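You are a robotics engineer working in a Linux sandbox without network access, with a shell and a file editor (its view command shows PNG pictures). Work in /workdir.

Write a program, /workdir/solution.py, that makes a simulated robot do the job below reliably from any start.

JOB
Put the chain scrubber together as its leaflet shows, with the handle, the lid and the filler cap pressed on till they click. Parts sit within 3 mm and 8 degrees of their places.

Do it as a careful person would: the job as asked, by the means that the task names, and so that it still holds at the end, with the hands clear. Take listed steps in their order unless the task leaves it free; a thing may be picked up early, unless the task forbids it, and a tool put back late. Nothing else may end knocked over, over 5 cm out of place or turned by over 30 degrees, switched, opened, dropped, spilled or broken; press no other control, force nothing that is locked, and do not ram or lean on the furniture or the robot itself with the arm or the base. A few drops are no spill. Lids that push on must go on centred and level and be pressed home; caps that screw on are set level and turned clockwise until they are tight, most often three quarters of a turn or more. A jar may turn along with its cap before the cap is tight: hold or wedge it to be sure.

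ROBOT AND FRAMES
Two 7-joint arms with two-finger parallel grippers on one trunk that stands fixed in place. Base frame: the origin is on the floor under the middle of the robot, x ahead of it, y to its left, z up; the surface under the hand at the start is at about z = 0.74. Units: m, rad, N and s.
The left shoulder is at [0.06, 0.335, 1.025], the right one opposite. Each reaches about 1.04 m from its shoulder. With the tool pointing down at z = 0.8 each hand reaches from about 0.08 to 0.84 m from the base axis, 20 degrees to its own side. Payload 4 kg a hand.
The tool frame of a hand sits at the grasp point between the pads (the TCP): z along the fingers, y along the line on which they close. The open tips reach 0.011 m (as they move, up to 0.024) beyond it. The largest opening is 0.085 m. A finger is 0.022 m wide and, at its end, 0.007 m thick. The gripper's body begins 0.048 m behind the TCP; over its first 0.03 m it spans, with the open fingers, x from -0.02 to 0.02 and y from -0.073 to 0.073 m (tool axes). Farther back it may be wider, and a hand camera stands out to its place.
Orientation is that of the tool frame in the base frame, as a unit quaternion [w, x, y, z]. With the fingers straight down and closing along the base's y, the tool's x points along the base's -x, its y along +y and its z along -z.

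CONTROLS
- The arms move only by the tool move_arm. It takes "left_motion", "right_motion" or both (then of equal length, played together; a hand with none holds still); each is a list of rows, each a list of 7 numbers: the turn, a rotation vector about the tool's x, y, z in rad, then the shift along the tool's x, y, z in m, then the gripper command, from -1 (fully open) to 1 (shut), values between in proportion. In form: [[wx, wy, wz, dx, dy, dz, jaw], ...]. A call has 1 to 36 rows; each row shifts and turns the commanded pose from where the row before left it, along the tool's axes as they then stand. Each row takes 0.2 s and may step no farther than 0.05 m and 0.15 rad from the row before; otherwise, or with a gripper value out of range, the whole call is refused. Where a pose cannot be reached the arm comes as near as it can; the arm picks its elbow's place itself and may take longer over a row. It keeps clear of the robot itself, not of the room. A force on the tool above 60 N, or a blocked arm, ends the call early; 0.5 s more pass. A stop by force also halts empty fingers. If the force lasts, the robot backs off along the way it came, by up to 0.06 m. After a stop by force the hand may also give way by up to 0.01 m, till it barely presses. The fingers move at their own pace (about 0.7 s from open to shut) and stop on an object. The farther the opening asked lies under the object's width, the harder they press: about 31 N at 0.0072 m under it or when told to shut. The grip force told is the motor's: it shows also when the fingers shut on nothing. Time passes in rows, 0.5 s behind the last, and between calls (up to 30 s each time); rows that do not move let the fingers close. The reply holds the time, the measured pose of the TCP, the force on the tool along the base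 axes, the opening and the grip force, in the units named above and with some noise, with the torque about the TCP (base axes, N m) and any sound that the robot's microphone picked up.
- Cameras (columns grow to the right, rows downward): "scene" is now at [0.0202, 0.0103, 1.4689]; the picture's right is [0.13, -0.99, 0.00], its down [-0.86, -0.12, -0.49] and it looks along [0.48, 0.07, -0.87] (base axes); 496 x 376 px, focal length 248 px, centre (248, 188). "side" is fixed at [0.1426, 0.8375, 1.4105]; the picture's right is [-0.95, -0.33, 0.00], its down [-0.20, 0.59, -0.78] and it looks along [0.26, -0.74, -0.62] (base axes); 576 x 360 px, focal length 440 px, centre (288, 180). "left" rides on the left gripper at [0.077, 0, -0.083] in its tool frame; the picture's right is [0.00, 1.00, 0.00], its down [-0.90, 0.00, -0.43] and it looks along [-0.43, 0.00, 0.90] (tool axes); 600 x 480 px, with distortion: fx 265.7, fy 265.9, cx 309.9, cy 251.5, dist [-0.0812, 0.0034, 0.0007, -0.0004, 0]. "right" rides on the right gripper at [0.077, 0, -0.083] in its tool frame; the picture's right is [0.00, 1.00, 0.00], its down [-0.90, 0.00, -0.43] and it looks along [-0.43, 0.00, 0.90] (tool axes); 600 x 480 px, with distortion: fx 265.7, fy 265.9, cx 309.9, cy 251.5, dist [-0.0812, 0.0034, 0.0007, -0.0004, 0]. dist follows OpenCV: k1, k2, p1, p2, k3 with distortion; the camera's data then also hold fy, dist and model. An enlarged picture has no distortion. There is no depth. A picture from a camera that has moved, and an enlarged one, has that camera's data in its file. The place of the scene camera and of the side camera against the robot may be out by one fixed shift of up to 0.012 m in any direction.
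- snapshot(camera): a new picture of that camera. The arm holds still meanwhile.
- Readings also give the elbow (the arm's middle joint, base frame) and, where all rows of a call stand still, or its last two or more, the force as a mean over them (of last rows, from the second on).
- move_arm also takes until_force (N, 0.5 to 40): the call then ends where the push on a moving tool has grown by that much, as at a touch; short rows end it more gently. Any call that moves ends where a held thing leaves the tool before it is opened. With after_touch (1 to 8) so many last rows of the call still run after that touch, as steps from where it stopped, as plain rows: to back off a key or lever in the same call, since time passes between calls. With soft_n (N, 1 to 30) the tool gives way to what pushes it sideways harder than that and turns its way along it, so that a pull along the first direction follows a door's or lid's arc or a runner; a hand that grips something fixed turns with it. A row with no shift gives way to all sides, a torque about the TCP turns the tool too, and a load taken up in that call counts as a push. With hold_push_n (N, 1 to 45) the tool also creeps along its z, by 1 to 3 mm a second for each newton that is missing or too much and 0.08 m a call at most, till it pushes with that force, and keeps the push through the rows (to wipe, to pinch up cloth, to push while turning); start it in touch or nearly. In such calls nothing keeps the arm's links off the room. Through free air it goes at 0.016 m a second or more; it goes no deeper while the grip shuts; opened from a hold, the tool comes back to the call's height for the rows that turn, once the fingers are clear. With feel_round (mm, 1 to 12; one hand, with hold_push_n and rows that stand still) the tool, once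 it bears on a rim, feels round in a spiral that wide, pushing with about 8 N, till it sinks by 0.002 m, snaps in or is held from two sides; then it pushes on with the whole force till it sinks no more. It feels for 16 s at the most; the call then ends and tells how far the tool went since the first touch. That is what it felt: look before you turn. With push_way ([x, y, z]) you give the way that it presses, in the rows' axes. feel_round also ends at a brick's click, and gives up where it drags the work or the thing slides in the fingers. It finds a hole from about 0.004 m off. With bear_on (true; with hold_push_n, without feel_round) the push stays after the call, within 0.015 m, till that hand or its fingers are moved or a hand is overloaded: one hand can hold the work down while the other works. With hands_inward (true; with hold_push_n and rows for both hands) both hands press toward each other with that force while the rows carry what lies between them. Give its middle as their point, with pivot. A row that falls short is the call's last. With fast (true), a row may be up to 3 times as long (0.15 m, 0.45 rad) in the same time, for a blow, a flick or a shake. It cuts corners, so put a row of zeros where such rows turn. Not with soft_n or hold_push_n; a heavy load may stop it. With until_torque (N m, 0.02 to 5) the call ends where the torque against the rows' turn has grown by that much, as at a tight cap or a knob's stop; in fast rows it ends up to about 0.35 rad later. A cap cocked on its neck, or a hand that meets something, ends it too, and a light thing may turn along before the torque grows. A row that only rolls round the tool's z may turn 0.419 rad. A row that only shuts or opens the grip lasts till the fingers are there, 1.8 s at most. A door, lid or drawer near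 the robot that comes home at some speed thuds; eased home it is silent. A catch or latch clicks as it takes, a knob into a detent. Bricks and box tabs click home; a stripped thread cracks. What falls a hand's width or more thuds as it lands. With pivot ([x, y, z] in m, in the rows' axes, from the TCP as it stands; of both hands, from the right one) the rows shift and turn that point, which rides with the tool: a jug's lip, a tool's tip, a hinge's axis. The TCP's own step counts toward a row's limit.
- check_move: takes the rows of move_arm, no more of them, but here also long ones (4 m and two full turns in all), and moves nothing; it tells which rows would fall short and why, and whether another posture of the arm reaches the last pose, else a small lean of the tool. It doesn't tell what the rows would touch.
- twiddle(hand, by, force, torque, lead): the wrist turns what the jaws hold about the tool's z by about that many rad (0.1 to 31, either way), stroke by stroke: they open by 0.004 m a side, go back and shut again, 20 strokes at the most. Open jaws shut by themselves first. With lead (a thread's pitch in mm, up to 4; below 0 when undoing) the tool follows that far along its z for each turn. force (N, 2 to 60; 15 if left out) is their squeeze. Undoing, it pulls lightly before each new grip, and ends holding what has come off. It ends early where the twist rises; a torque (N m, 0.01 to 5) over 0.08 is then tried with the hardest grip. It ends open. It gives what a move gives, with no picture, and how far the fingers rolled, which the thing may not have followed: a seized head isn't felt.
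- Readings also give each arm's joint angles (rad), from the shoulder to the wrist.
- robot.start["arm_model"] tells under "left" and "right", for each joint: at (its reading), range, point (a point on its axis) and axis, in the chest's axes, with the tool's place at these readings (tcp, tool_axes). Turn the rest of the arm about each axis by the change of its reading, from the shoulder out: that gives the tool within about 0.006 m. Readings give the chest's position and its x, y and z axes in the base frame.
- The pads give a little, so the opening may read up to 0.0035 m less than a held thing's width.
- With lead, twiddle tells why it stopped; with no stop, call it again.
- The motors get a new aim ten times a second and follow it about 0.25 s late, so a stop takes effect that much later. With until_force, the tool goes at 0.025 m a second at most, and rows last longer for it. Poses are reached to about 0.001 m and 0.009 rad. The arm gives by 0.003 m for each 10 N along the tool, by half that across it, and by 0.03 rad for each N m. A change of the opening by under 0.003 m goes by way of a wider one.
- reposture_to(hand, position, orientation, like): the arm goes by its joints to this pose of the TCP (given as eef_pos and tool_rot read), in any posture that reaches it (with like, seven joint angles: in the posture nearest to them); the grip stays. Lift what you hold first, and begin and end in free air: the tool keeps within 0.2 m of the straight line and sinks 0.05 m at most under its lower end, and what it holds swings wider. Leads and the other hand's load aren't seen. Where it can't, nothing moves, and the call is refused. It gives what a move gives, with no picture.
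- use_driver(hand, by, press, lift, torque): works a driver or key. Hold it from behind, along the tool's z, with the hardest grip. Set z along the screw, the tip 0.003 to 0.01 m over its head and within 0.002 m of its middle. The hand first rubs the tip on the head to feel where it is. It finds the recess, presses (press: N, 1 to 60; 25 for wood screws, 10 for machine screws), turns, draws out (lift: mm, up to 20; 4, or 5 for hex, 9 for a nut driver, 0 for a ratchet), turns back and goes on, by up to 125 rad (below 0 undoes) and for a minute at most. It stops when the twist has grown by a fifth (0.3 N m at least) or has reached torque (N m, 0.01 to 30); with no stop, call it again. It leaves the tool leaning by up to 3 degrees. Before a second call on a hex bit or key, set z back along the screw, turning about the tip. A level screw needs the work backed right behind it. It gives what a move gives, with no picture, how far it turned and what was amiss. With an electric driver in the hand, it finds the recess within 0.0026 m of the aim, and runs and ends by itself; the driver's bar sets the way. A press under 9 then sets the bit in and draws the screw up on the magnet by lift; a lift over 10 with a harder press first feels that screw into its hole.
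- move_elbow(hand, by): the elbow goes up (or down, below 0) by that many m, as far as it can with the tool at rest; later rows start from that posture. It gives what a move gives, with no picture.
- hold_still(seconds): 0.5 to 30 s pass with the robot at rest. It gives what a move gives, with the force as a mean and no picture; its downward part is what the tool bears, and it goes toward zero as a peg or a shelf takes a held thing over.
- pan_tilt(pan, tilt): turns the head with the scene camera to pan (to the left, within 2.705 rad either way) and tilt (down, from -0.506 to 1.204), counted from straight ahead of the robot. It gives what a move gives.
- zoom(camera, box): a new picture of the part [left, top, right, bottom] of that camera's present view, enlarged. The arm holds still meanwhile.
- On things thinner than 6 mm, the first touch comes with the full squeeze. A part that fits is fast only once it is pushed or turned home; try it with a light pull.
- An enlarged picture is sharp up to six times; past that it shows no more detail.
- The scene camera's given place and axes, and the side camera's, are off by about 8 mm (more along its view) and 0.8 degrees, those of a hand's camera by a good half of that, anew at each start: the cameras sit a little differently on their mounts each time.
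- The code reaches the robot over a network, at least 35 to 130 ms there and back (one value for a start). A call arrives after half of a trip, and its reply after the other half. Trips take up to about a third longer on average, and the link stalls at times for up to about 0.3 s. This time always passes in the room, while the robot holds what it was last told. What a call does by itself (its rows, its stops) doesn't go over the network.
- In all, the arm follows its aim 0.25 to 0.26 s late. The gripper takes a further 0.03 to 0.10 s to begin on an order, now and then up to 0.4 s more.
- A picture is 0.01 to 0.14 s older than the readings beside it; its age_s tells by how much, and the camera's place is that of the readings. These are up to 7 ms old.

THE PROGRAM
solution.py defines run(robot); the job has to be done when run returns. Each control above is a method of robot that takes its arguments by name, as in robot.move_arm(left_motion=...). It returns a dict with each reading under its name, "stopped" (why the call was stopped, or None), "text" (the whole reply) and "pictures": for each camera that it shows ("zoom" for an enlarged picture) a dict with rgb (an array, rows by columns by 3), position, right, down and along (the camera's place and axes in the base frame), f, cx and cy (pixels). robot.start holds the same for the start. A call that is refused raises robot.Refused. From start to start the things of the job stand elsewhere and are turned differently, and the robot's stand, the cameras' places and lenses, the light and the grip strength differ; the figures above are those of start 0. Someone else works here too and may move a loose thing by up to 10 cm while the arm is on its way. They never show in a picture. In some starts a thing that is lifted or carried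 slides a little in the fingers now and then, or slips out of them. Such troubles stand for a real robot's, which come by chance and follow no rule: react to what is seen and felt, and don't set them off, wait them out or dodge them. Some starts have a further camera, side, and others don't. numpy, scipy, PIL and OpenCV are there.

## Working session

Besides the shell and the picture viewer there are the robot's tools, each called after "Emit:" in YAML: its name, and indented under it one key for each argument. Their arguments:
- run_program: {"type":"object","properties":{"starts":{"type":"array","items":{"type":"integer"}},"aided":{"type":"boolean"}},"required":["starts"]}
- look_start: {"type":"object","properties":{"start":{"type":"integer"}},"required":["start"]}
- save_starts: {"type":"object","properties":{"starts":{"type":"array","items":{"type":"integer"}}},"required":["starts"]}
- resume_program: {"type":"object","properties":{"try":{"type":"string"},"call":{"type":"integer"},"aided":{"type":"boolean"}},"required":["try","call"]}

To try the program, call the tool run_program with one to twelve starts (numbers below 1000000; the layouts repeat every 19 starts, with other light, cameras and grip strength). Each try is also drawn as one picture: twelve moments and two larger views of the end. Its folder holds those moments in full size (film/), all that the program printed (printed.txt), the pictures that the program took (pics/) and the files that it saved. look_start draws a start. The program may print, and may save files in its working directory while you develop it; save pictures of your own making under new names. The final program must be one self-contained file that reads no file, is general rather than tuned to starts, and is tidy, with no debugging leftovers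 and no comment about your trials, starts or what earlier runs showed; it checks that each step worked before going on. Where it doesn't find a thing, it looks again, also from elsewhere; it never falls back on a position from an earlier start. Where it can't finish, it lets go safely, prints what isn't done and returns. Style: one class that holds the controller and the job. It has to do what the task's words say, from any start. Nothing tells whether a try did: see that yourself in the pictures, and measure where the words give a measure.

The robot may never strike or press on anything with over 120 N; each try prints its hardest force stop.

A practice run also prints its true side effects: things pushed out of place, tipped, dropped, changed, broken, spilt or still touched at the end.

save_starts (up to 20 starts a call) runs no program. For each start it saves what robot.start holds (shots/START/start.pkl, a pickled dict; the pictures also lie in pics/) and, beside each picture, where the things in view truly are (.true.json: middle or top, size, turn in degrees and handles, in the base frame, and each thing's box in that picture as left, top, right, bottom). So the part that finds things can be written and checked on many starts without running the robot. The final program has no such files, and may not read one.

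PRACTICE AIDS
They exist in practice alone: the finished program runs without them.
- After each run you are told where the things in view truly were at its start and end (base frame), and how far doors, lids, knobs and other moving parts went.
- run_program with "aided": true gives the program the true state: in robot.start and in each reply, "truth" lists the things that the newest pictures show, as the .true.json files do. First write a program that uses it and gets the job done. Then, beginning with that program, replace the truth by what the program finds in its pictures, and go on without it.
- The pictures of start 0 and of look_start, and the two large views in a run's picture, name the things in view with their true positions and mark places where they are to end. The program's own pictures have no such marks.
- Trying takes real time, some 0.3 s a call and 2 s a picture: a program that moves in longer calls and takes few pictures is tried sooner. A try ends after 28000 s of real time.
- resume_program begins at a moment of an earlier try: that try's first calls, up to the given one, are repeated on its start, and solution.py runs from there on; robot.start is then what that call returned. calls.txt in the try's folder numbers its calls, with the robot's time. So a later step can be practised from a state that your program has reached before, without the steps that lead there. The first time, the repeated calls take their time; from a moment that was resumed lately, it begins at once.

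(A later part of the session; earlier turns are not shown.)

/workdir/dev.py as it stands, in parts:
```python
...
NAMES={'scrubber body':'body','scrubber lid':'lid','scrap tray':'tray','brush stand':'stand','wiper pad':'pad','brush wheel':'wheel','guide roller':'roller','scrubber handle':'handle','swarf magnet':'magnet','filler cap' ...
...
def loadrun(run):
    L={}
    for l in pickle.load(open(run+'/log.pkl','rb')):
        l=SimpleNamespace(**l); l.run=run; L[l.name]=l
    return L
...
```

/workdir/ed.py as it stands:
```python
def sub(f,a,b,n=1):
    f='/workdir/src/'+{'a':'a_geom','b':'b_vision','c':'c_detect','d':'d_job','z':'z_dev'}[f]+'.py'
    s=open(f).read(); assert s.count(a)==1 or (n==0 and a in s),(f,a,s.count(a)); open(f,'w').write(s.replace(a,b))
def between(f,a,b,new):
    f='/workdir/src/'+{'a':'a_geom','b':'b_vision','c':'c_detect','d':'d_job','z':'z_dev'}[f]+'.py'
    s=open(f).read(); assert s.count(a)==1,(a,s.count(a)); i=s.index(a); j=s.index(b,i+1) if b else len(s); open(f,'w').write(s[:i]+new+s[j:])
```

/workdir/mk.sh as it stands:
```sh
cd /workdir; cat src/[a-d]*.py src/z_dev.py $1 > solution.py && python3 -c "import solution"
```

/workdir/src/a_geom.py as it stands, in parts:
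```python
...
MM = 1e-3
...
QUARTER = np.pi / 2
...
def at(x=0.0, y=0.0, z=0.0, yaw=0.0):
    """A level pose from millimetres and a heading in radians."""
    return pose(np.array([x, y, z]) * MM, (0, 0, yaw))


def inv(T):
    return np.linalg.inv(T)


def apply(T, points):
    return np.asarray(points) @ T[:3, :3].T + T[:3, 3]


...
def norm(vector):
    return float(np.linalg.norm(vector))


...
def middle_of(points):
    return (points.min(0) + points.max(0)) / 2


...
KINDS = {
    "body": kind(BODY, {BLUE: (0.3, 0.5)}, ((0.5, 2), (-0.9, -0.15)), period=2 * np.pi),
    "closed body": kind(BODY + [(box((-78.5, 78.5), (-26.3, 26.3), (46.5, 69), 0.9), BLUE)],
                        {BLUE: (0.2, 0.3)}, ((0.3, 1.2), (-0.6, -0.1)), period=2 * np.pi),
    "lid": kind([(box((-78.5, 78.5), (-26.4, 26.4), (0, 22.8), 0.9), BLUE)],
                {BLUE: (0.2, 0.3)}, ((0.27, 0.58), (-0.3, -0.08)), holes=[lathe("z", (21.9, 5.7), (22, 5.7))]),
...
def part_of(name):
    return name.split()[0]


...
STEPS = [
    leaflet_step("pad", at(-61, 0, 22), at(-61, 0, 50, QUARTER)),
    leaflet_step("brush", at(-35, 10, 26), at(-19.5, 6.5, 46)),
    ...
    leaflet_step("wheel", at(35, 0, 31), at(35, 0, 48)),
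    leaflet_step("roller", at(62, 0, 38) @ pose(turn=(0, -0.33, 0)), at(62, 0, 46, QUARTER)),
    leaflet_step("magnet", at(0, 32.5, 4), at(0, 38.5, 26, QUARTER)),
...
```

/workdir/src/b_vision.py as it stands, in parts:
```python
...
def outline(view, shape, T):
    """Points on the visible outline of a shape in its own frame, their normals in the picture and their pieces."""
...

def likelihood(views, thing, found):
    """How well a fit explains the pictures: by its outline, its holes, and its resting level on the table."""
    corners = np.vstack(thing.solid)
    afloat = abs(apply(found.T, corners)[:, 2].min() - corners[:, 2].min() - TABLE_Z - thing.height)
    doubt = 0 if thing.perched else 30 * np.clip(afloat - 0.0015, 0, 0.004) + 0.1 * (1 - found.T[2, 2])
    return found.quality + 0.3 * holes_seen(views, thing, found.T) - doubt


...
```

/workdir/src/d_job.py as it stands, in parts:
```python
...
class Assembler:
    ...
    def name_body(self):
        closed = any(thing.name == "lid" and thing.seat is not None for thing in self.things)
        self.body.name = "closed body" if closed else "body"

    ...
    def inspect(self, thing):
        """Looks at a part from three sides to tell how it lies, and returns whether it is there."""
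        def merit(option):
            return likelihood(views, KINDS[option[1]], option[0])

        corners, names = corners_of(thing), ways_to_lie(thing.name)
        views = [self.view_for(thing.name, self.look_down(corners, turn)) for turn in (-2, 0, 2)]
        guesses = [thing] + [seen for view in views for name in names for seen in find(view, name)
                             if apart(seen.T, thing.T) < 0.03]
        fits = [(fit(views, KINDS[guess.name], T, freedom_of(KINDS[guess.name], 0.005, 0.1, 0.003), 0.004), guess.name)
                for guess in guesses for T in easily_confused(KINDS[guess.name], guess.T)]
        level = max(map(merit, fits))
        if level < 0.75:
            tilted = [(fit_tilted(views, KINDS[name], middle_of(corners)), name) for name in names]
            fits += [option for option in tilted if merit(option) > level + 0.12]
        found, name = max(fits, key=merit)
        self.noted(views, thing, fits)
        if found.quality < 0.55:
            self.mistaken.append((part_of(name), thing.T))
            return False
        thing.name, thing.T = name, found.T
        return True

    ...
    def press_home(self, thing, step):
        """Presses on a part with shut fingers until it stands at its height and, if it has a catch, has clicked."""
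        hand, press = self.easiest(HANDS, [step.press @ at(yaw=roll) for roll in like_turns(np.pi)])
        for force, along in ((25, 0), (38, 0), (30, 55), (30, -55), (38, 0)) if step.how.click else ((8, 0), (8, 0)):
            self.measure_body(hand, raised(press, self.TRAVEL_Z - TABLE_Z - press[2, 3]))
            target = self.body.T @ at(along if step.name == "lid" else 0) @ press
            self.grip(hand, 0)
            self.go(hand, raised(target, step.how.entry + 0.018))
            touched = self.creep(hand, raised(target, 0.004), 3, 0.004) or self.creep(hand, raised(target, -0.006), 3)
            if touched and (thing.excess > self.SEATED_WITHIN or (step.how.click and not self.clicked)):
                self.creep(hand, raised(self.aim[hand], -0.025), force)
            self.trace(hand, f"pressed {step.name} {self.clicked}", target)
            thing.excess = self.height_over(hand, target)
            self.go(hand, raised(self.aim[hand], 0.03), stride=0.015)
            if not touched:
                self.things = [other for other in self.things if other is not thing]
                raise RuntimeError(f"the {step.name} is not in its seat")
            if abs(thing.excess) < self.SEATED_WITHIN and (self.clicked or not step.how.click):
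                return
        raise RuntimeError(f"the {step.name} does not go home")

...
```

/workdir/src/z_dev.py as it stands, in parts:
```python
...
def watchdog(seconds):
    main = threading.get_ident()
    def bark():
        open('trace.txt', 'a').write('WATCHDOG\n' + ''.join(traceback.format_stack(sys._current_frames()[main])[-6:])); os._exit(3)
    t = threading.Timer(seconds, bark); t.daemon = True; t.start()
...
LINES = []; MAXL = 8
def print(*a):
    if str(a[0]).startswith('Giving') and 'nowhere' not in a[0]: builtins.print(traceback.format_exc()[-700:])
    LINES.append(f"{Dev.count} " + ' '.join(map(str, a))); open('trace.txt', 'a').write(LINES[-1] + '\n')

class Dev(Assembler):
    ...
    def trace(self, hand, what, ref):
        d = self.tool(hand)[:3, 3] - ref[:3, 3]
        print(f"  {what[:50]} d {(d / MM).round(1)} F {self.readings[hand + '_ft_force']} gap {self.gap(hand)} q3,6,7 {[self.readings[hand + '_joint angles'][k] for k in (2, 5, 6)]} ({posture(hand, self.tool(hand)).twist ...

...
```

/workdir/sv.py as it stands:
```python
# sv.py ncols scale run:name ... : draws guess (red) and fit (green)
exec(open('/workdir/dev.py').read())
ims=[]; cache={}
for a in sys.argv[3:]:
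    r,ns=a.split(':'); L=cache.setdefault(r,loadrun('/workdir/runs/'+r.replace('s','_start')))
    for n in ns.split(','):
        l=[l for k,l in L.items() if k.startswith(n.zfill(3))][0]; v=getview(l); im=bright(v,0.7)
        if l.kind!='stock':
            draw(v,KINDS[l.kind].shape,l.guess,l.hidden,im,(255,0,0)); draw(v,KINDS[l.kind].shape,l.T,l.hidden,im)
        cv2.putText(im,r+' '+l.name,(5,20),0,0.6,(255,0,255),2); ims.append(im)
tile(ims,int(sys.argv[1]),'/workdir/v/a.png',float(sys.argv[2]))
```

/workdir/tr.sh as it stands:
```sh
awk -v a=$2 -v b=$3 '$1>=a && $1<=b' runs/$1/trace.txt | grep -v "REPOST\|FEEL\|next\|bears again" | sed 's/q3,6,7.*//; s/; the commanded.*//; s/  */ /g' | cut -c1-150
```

```bash
cd /workdir
grep -H "pressed roller" runs/033*/trace.txt | sed 's/q3.*//; s/runs.//; s/.trace.txt//' | cut -c1-100; grep -n -B6 -A3 "STOP.*force\|STOP.*60" runs/033_start1/trace.txt | sed 's/q3,6,7.*//; s/  */ /g' | cut -c1-170; sh tr.sh 033_start10 255 310 | grep -v stock | cut -c1-120; sh tr.sh 033_start6 312 356 | grep -v stock | cut -c1-120
```

```text
033_start0:287   pressed roller False d [ 0.5 -0.2 -0.6] F [0.5, 1.4, 0.3] gap 0.0001 
033_start1:208   pressed roller False d [ 0.1 -0.4 -0.7] F [0.0, 0.1, 0.7] gap 0.0 
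033_start10:218   pressed roller False d [ 0.9  0.3 -0.4] F [-0.3, -0.2, -0.1] gap 0.0 
033_start13:289   pressed roller False d [-0.3  0.1 -0.5] F [0.4, -1.0, -0.2] gap 0.0001 
033_start16:238   pressed roller False d [ 0.3 -0.2 -0.8] F [0.4, 0.3, -0.1] gap 0.0 
033_start17:294   pressed roller False d [ 0.  -0.5 -0.6] F [-0.5, 0.6, 0.4] gap 0.0002 
033_start2:255   pressed roller False d [ 0.6  0.7 -0.4] F [-1.0, -0.1, 1.1] gap 0.0 
033_start5:258   pressed roller False d [ 0.4  0.4 -0.5] F [0.3, 0.2, 0.8] gap 0.0001 
033_start6:264   pressed roller False d [-0.5  0.1 -0.6] F [0.3, 0.7, 0.9] gap 0.0 
033_start7:205   pressed roller False d [-0.2 -0.6 -0.8] F [0.2, 0.2, -0.7] gap 0.0 
211-567 held cap q1.00 d[-0. -0.1 0. ] | [-0.2 0. -0.8] 0.0 tilt 0
212-571 lowered False d [0.3 0.8 3.9] F [0.7, -1.6, 1.4] gap 0.0182 
213-575 measure closed body q0.88 d[-0.3 0.1 0. ] | [0.2 0.7 0. ] 0.2 tilt 0
214-579 pressed cap False d [2.5 2.3 5.6] F [0.1, 0.0, 4.4] gap 0.0 
215-582 measure closed body q0.87 d[ 0.3 -0.4 0. ] | [0.5 0.4 0. ] 0.2 tilt 0
216-587 HEARD snap
217:587 STOP stopped in row 13 (right hand): the force on the tool passed its limit at 60 N (the readings are from after the stop); the commanded pose is now the measured
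218-587 pressed cap True d [ 2. 2.6 -0.8] F [-0.9, -0.5, 4.2] gap 0.0 
219-591 The chain scrubber is assembled.
256 measure magnet q1.00 d[-0.4 -0.2 0. ] | [-0.8 -0. 0. ] -0.2 tilt 0
261 gripped d [-0.1 0. -0. ] F [-0.4, 0.0, -0.2] gap 0.0237 
262 HEARD thud
262 STOP stopped in row 6 (right hand): the held thing left the tool
262 SHORT [ 0.5 1.2 -1.2 1.6 1.2 1.2 1. ] -> [ 0.5 1.1 -1.3 1.6 1.1 1.3 1. ] [0.27 0.12 0.83] [ 0. 0. -1.] 0.51 0.84 1.8
262 Trouble: the right hand did not arrive (stopped in row 6 (right hand): the held thing left the tool
291 inspect magnet q0.62 d[ -3.9 -19.6 1.3] | [ 91.4 -183.6 747.3] 57.4 tilt 90
291 plan magnet 126.6 left 0.00 [ 0.352 -0.045] -> magnet
291 rearrange magnet
291 plan magnet 183.5 left 0.00 [ 0.352 -0.045] -> magnet
293 measure body q0.95 d[-0. -0.5 0. ] | [ 0.2 -0.8 0. ] 0.1 tilt 0
293 rearr body [40. 80.] 0.8
298 gripped d [0.5 0.5 0.2] F [0.2, -0.4, 1.0] gap 0.0459 
303 measure body q0.95 d[-0.2 0.2 0. ] | [-0.2 -0. 0. ] 0.2 tilt 0
309 inspect magnet q0.00 d[ 1.5 -1.3 -1.5] | [ 92.9 -184.9 745.7] 58.5 tilt 90
309 Trouble: the magnet has not stayed where it was left.
314 inspect magnet q0.19 d[-1. 1.7 -1.1] | [-176.1 -198.2 -52.1] 85.4 tilt 90
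320 inspect magnet on its end q0.00 d[-0. -1.4 0.8] | [-41.8 47.2 -49.2] 82.1 tilt 90
330 inspect magnet on its end q0.21 d[-1.3 1.7 -2.1] | [ -7.1 49.7 -52.1] 70.5 tilt 90
337 inspect magnet on its side q0.59 d[-6. 4.5 2.7] | [ 0.4 -88.8 -54.3] 81.0 tilt 90
337 rearrange magnet on its side
337 plan magnet on its side 193.8 left 0.00 [0.375 0.11 ] -> magnet on its side
339 measure body q1.00 d[0.2 0.2 0. ] | [0.2 0.4 0. ] -0.4 tilt 0
339 rearr body [-80. 40.] -0.0
344 gripped d [ 0.6 -0.7 -0.4] F [0.1, 1.0, 0.7] gap 0.046 
349 measure body q0.99 d[0.2 0.4 0. ] | [ 0.4 -0.3 0. ] 0.4 tilt 0
355 inspect magnet on its side q0.00 d[-2.1 -0.4 -1.8] | [ 78.3 -129.2 -56.1] -88.4 tilt 90
355 Trouble: the magnet on its side has not stayed where it was left.
```

```bash
cd /workdir && python3 - <<'EOF'
exec(open('/workdir/dev.py').read())
for r,a,b in (('033_start10',200,240),('033_start7',190,225),('032_start5',250,290)):
    L=loadrun('/workdir/runs/'+r)
    for k,l in L.items():
        if a<=int(k.split('_')[0])<=b:
            for t in l.truth:
                if t['name']=='guide roller': print(r,k,(apply(inv(l.body),t['centre'])/MM).round(1),t['tilt'])
EOF
python3 sv.py 2 0.9 033s10:214 033s6:260
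```

```text
033_start10 206_held_roller [-259.4  180.6   84. ] 90
033_start10 214_measure_body [  71.8  -24.  -732. ] 90
033_start10 221_measure_magnet [  72.4  -24.  -732. ] 90
033_start10 223_measure_magnet [  72.4  -24.  -732. ] 90
033_start10 230_held_magnet [  72.4  -24.  -732. ] 90
033_start7 193_held_roller [ -96.3 -183.8   85. ] 90
033_start7 201_measure_body [ 640.9 -171.  -732. ] 90
033_start7 208_measure_magnet [ 641.4 -170.6 -732. ] 90
033_start7 210_measure_magnet [ 641.4 -170.6 -732. ] 90
033_start7 217_held_magnet [ 641.4 -170.6 -732. ] 90
032_start5 251_held_roller [ 206.8 -111.3   86. ] 90
032_start5 259_measure_body [64.1  2.4 23. ] 156
032_start5 268_inspect_magnet [63.9  2.5 23. ] 156
032_start5 270_inspect_magnet [63.9  2.5 23. ] 156
032_start5 272_inspect_magnet [63.9  2.5 23. ] 156
032_start5 274_measure_magnet [63.9  2.5 23. ] 156
032_start5 276_measure_magnet [63.9  2.5 23. ] 156
032_start5 283_held_magnet [63.9  2.5 23. ] 156
```

View /workdir/v/a.png

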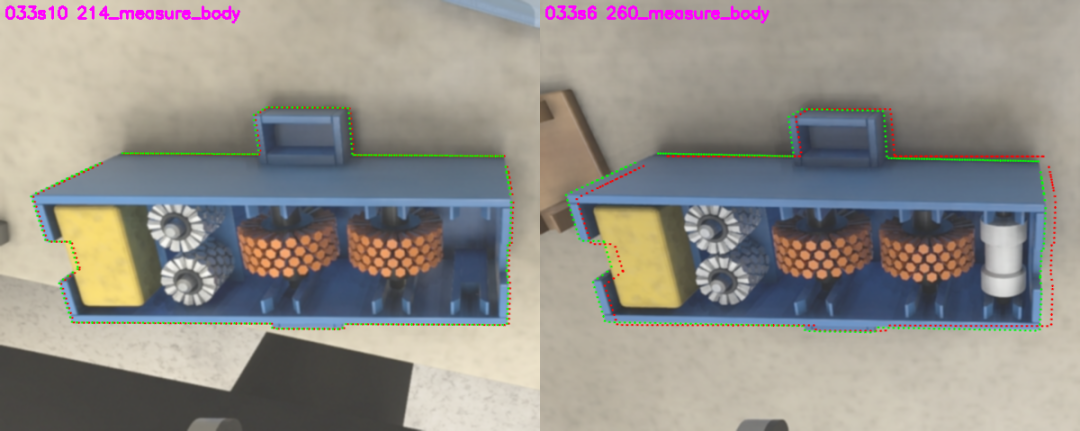

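```bash
cd /workdir && cat > /tmp/e.py <<'EOF'
exec(open('/workdir/ed.py').read())
sub('a','at(62, 0, 46, QUARTER))','at(57, 0, 46, QUARTER))')
sub('a','at(-61, 0, 50, QUARTER))','at(-58, 0, 50, QUARTER))')
sub('d','''            if not touched:
                self.things =''','''            if not touched or thing.excess < -1.5 * self.SEATED_WITHIN:
                self.things =''')
sub('b','''def likelihood(''','''def share_in_sight(views, thing, T):
    """How much of a thing's outline is not covered, in the view that shows most of it."""
    def length(view):
        return len(outline(view, thing.shape, T)[0])

    return max(length(view) / max(length(SimpleNamespace(**{**vars(view), "covers": []})), 1) for view in views)


def likelihood(''')
sub('d','''        if found.quality < 0.55:
            self.mistaken''','''        if found.quality * min(share_in_sight(views, KINDS[name], found.T) / 0.7, 1) < 0.55:
            self.mistaken''')
EOF
python3 /tmp/e.py && cat > x9.py <<'EOF'


class Probe(Dev):
    out = []; done = set()
    def install(self, step):
        if id(step) not in self.done:
            self.done.add(id(step))
            fake = SimpleNamespace(name=step.name, seat=step.seat, T=self.body.T @ step.seat, excess=0); self.things.append(fake); self.clicked = True
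            try: self.press_home(fake, step); r = 'PASSED'
            except RuntimeError as e: r = str(e)[4:]
            self.out.append(f'{r} {fake.excess / MM:.1f}'); self.things = [t for t in self.things if t is not fake]; self.name_body()
        super().install(step); self.out.append(f'({[t for t in self.things if t.seat is step.seat][0].excess / MM:.1f})')
def run(robot):
    watchdog(2700); d = Probe(robot)
    try: d.run()
    except Exception: builtins.print(traceback.format_exc()[-900:])
    pickle.dump(d.log, open('log.pkl', 'wb'))
    builtins.print('; '.join(d.out), [l for l in LINES if 'Trouble' in l])
EOF
sh mk.sh x9.py; python3 - <<'EOF'
exec(open('/workdir/dev.py').read())
rows=[]
for d in sorted(glob.glob('/workdir/runs/03[23]_start*')):
    L=loadrun(d); ls=[l for k,l in L.items() if 'inspect' in k]; tr=open(d+'/trace.txt').read().split('\n')
    for i in range(0,len(ls),3):
        l=ls[i+2]; vs=[SimpleNamespace(**x.view,rgb=np.zeros((480,600,3))) for x in ls[i:i+3]]
        ln=[t for t in tr if t.startswith(f"{int(l.name.split('_')[0])} inspect")][0]; q=float(ln.split(' q')[1][:4]); s=share_in_sight(vs,KINDS[l.kind],l.T)
        c=apply(l.T,middle_of(np.vstack(KINDS[l.kind].solid))); e=min([norm(c-t['centre']) for t in l.truth if NAMES.get(t['name'])==part_of(l.kind)],default=9)
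        if (q>0.5 and (s<0.8 or e>0.004)) or (q<0.62 and e<0.02): print(d[-11:],l.name[:4],l.kind,q,round(s,2),round(e*1e3),'tilt',round(np.degrees(np.arccos(min(l.T[2,2],1)))))
EOF
```

```text
033_start10 291_ magnet 0.62 0.43 775 tilt 0
/033_start6 337_ magnet on its side 0.59 0.28 104 tilt 0
```

Emit:
run_program:
  starts: [9,14]
  aided: true

```text
start 9: the program ran to its end; ended at 784 s after 426 calls; force stops 0; side effects: none; picture: runs/034_start9/film.png
truly, at the start (base frame, m): scrubber body middle [0.362, 0.066, 0.766], turned 66.0 degrees; brush wheel middle [0.395, 0.372, 0.765], turned -97.0 degrees; brush wheel middle [0.387, 0.304, 0.765], turned -97.0 degrees; guide roller middle [0.38, 0.247, 0.765], turned -97.0 degrees; side brush middle [0.455, 0.088, 0.75], turned 149.0 degrees; side brush middle [0.523, 0.426, 0.75], turned 102.0 degrees; wiper pad middle [0.473, 0.372, 0.754], turned 83.0 degrees; swarf magnet middle [0.617, 0.376, 0.751], turned -97.0 degrees; scrubber handle middle [0.405, -0.131, 0.76], turned -62.0 degrees; scrubber lid middle [0.37, -0.217, 0.751], turned -10.0 degrees; filler cap middle [0.527, -0.173, 0.748], turned 137.0 degrees; leaflet middle [0.588, 0.1, 0.873], turned -92.0 degrees; brush stand middle [0.388, 0.313, 0.754], turned -97.0 degrees; scrap tray middle [0.383, 0.565, 0.754], turned -90.0 degrees; new gear middle [0.433, 0.655, 0.746], turned -90.0 degrees
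truly, at the end (base frame, m): scrubber body middle [0.363, 0.065, 0.766], turned 67.0 degrees; brush wheel middle [0.379, 0.095, 0.771], turned -113.0 degrees; brush wheel middle [0.364, 0.061, 0.771], turned -114.0 degrees; guide roller middle [0.389, 0.121, 0.778], turned -112.0 degrees; side brush middle [0.343, 0.035, 0.776], turned 157.0 degrees; side brush middle [0.361, 0.027, 0.776], turned 61.0 degrees; wiper pad middle [0.341, 0.008, 0.776], turned 67.0 degrees; swarf magnet middle [0.335, 0.076, 0.755], turned 67.0 degrees; scrubber handle middle [0.436, 0.034, 0.773], turned 67.0 degrees; scrubber lid middle [0.366, 0.064, 0.798], turned 67.0 degrees; filler cap middle [0.366, 0.064, 0.812], turned 174.0 degrees; scrap tray middle [0.383, 0.565, 0.754], turned -90.0 degrees; new gear middle [0.433, 0.655, 0.746], turned -90.0 degrees; leaflet middle [0.594, 0.77, 0.873], turned -90.0 degrees; brush stand middle [0.388, 0.313, 0.754], turned -97.0 degrees
pad is not in its seat -5.0; (-0.5); brush is not in its seat -7.0; (-0.5); brush is not in its seat -7.0; (-0.4); wheel is not in its seat -6.6; (-0.7); wheel is not in its seat -6.4; (-0.7); roller is not in its seat -5.4; (-0.6); magnet is not in its seat -4.5; (-0.6); handle is not in its seat -5.3; (-0.3); lid is not in its seat -6.4; (-0.9); cap is not in its seat -4.5; (-0.7) []

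start 14: the program ran to its end; ended at 750 s after 417 calls; force stops 0; side effects: none; picture: runs/034_start14/film.png
truly, at the start (base frame, m): scrubber body middle [0.395, 0.005, 0.766], turned -18.0 degrees; brush wheel middle [0.413, 0.274, 0.765], turned -113.0 degrees; brush wheel middle [0.386, 0.212, 0.765], turned -113.0 degrees; guide roller middle [0.363, 0.158, 0.765], turned -113.0 degrees; side brush middle [0.383, -0.121, 0.75], turned -72.0 degrees; side brush middle [0.544, 0.326, 0.75], turned 160.0 degrees; wiper pad middle [0.43, 0.371, 0.754], turned -176.0 degrees; swarf magnet middle [0.498, 0.354, 0.751], turned -101.0 degrees; scrubber handle middle [0.366, -0.297, 0.76], turned 113.0 degrees; scrubber lid middle [0.388, -0.197, 0.751], turned 162.0 degrees; filler cap middle [0.359, 0.09, 0.748], turned 93.0 degrees; brush stand middle [0.389, 0.219, 0.754], turned -113.0 degrees; leaflet middle [0.594, 0.05, 0.873], turned -90.0 degrees; scrap tray middle [0.383, 0.515, 0.754], turned -90.0 degrees; new gear middle [0.433, 0.605, 0.746], turned -90.0 degrees
truly, at the end (base frame, m): scrubber body middle [0.393, 0.007, 0.766], turned -17.0 degrees; brush wheel middle [0.426, -0.006, 0.771], turned 163.0 degrees; brush wheel middle [0.39, 0.005, 0.771], turned 163.0 degrees; guide roller middle [0.451, -0.014, 0.778], turned 163.0 degrees; side brush middle [0.362, 0.024, 0.776], turned -70.0 degrees; side brush middle [0.357, 0.005, 0.776], turned 100.0 degrees; wiper pad middle [0.336, 0.022, 0.776], turned 163.0 degrees; swarf magnet middle [0.402, 0.035, 0.755], turned 163.0 degrees; scrubber handle middle [0.37, -0.069, 0.773], turned -17.0 degrees; scrubber lid middle [0.393, 0.004, 0.798], turned 163.0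 degrees; filler cap middle [0.393, 0.005, 0.813], turned 76.0 degrees; new gear middle [0.433, 0.605, 0.746], turned -90.0 degrees; scrap tray middle [0.383, 0.515, 0.754], turned -90.0 degrees; leaflet middle [0.593, 0.72, 0.873], turned -90.0 degrees
pad is not in its seat -4.4; (-0.5); brush is not in its seat -5.2; (-0.5); brush is not in its seat -6.9; (-0.7); wheel is not in its seat -6.4; (-0.6); wheel is not in its seat -4.6; (-0.7); roller is not in its seat -6.2; (-0.7); magnet is not in its seat -5.7; (-0.4); handle is not in its seat -6.2; (-0.3); lid is not in its seat -6.4; (-0.9); cap is not in its seat -6.4; (0.4) []
```

```bash
cd /workdir && cat mk.sh mkfinal.sh && wc -l src/*
```

```text
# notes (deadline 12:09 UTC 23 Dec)
Leaflet order: 1 body; 2 wiper pad (yellow, end compartment); 3 two side brushes on pins; 4 two brush wheels (slots); 5 guide roller (end slot);
6 magnet into side pocket; 7 handle into opposite socket (click); 8 lid (click; hole near the middle); 9 filler cap into lid hole (click)
mont.py out ncols scale files... makes a montage. shots/0..18 = saved starts with truth.
cd /workdir; cat src/[a-d]*.py src/z_dev.py $1 > solution.py && python3 -c "import solution"
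cd /workdir; cat src/[a-d]*.py | grep -v '^ *self\.\(note\|noted\|trace\)(' > solution.py && python3 -c "import solution" && awk 'length>120{print FILENAME": "FNR" long"}' solution.py; wc -l solution.py
  412 src/a_geom.py
  188 src/b_vision.py
  192 src/c_detect.py
  766 src/d_job.py
   94 src/z_dev.py
 1652 total
```

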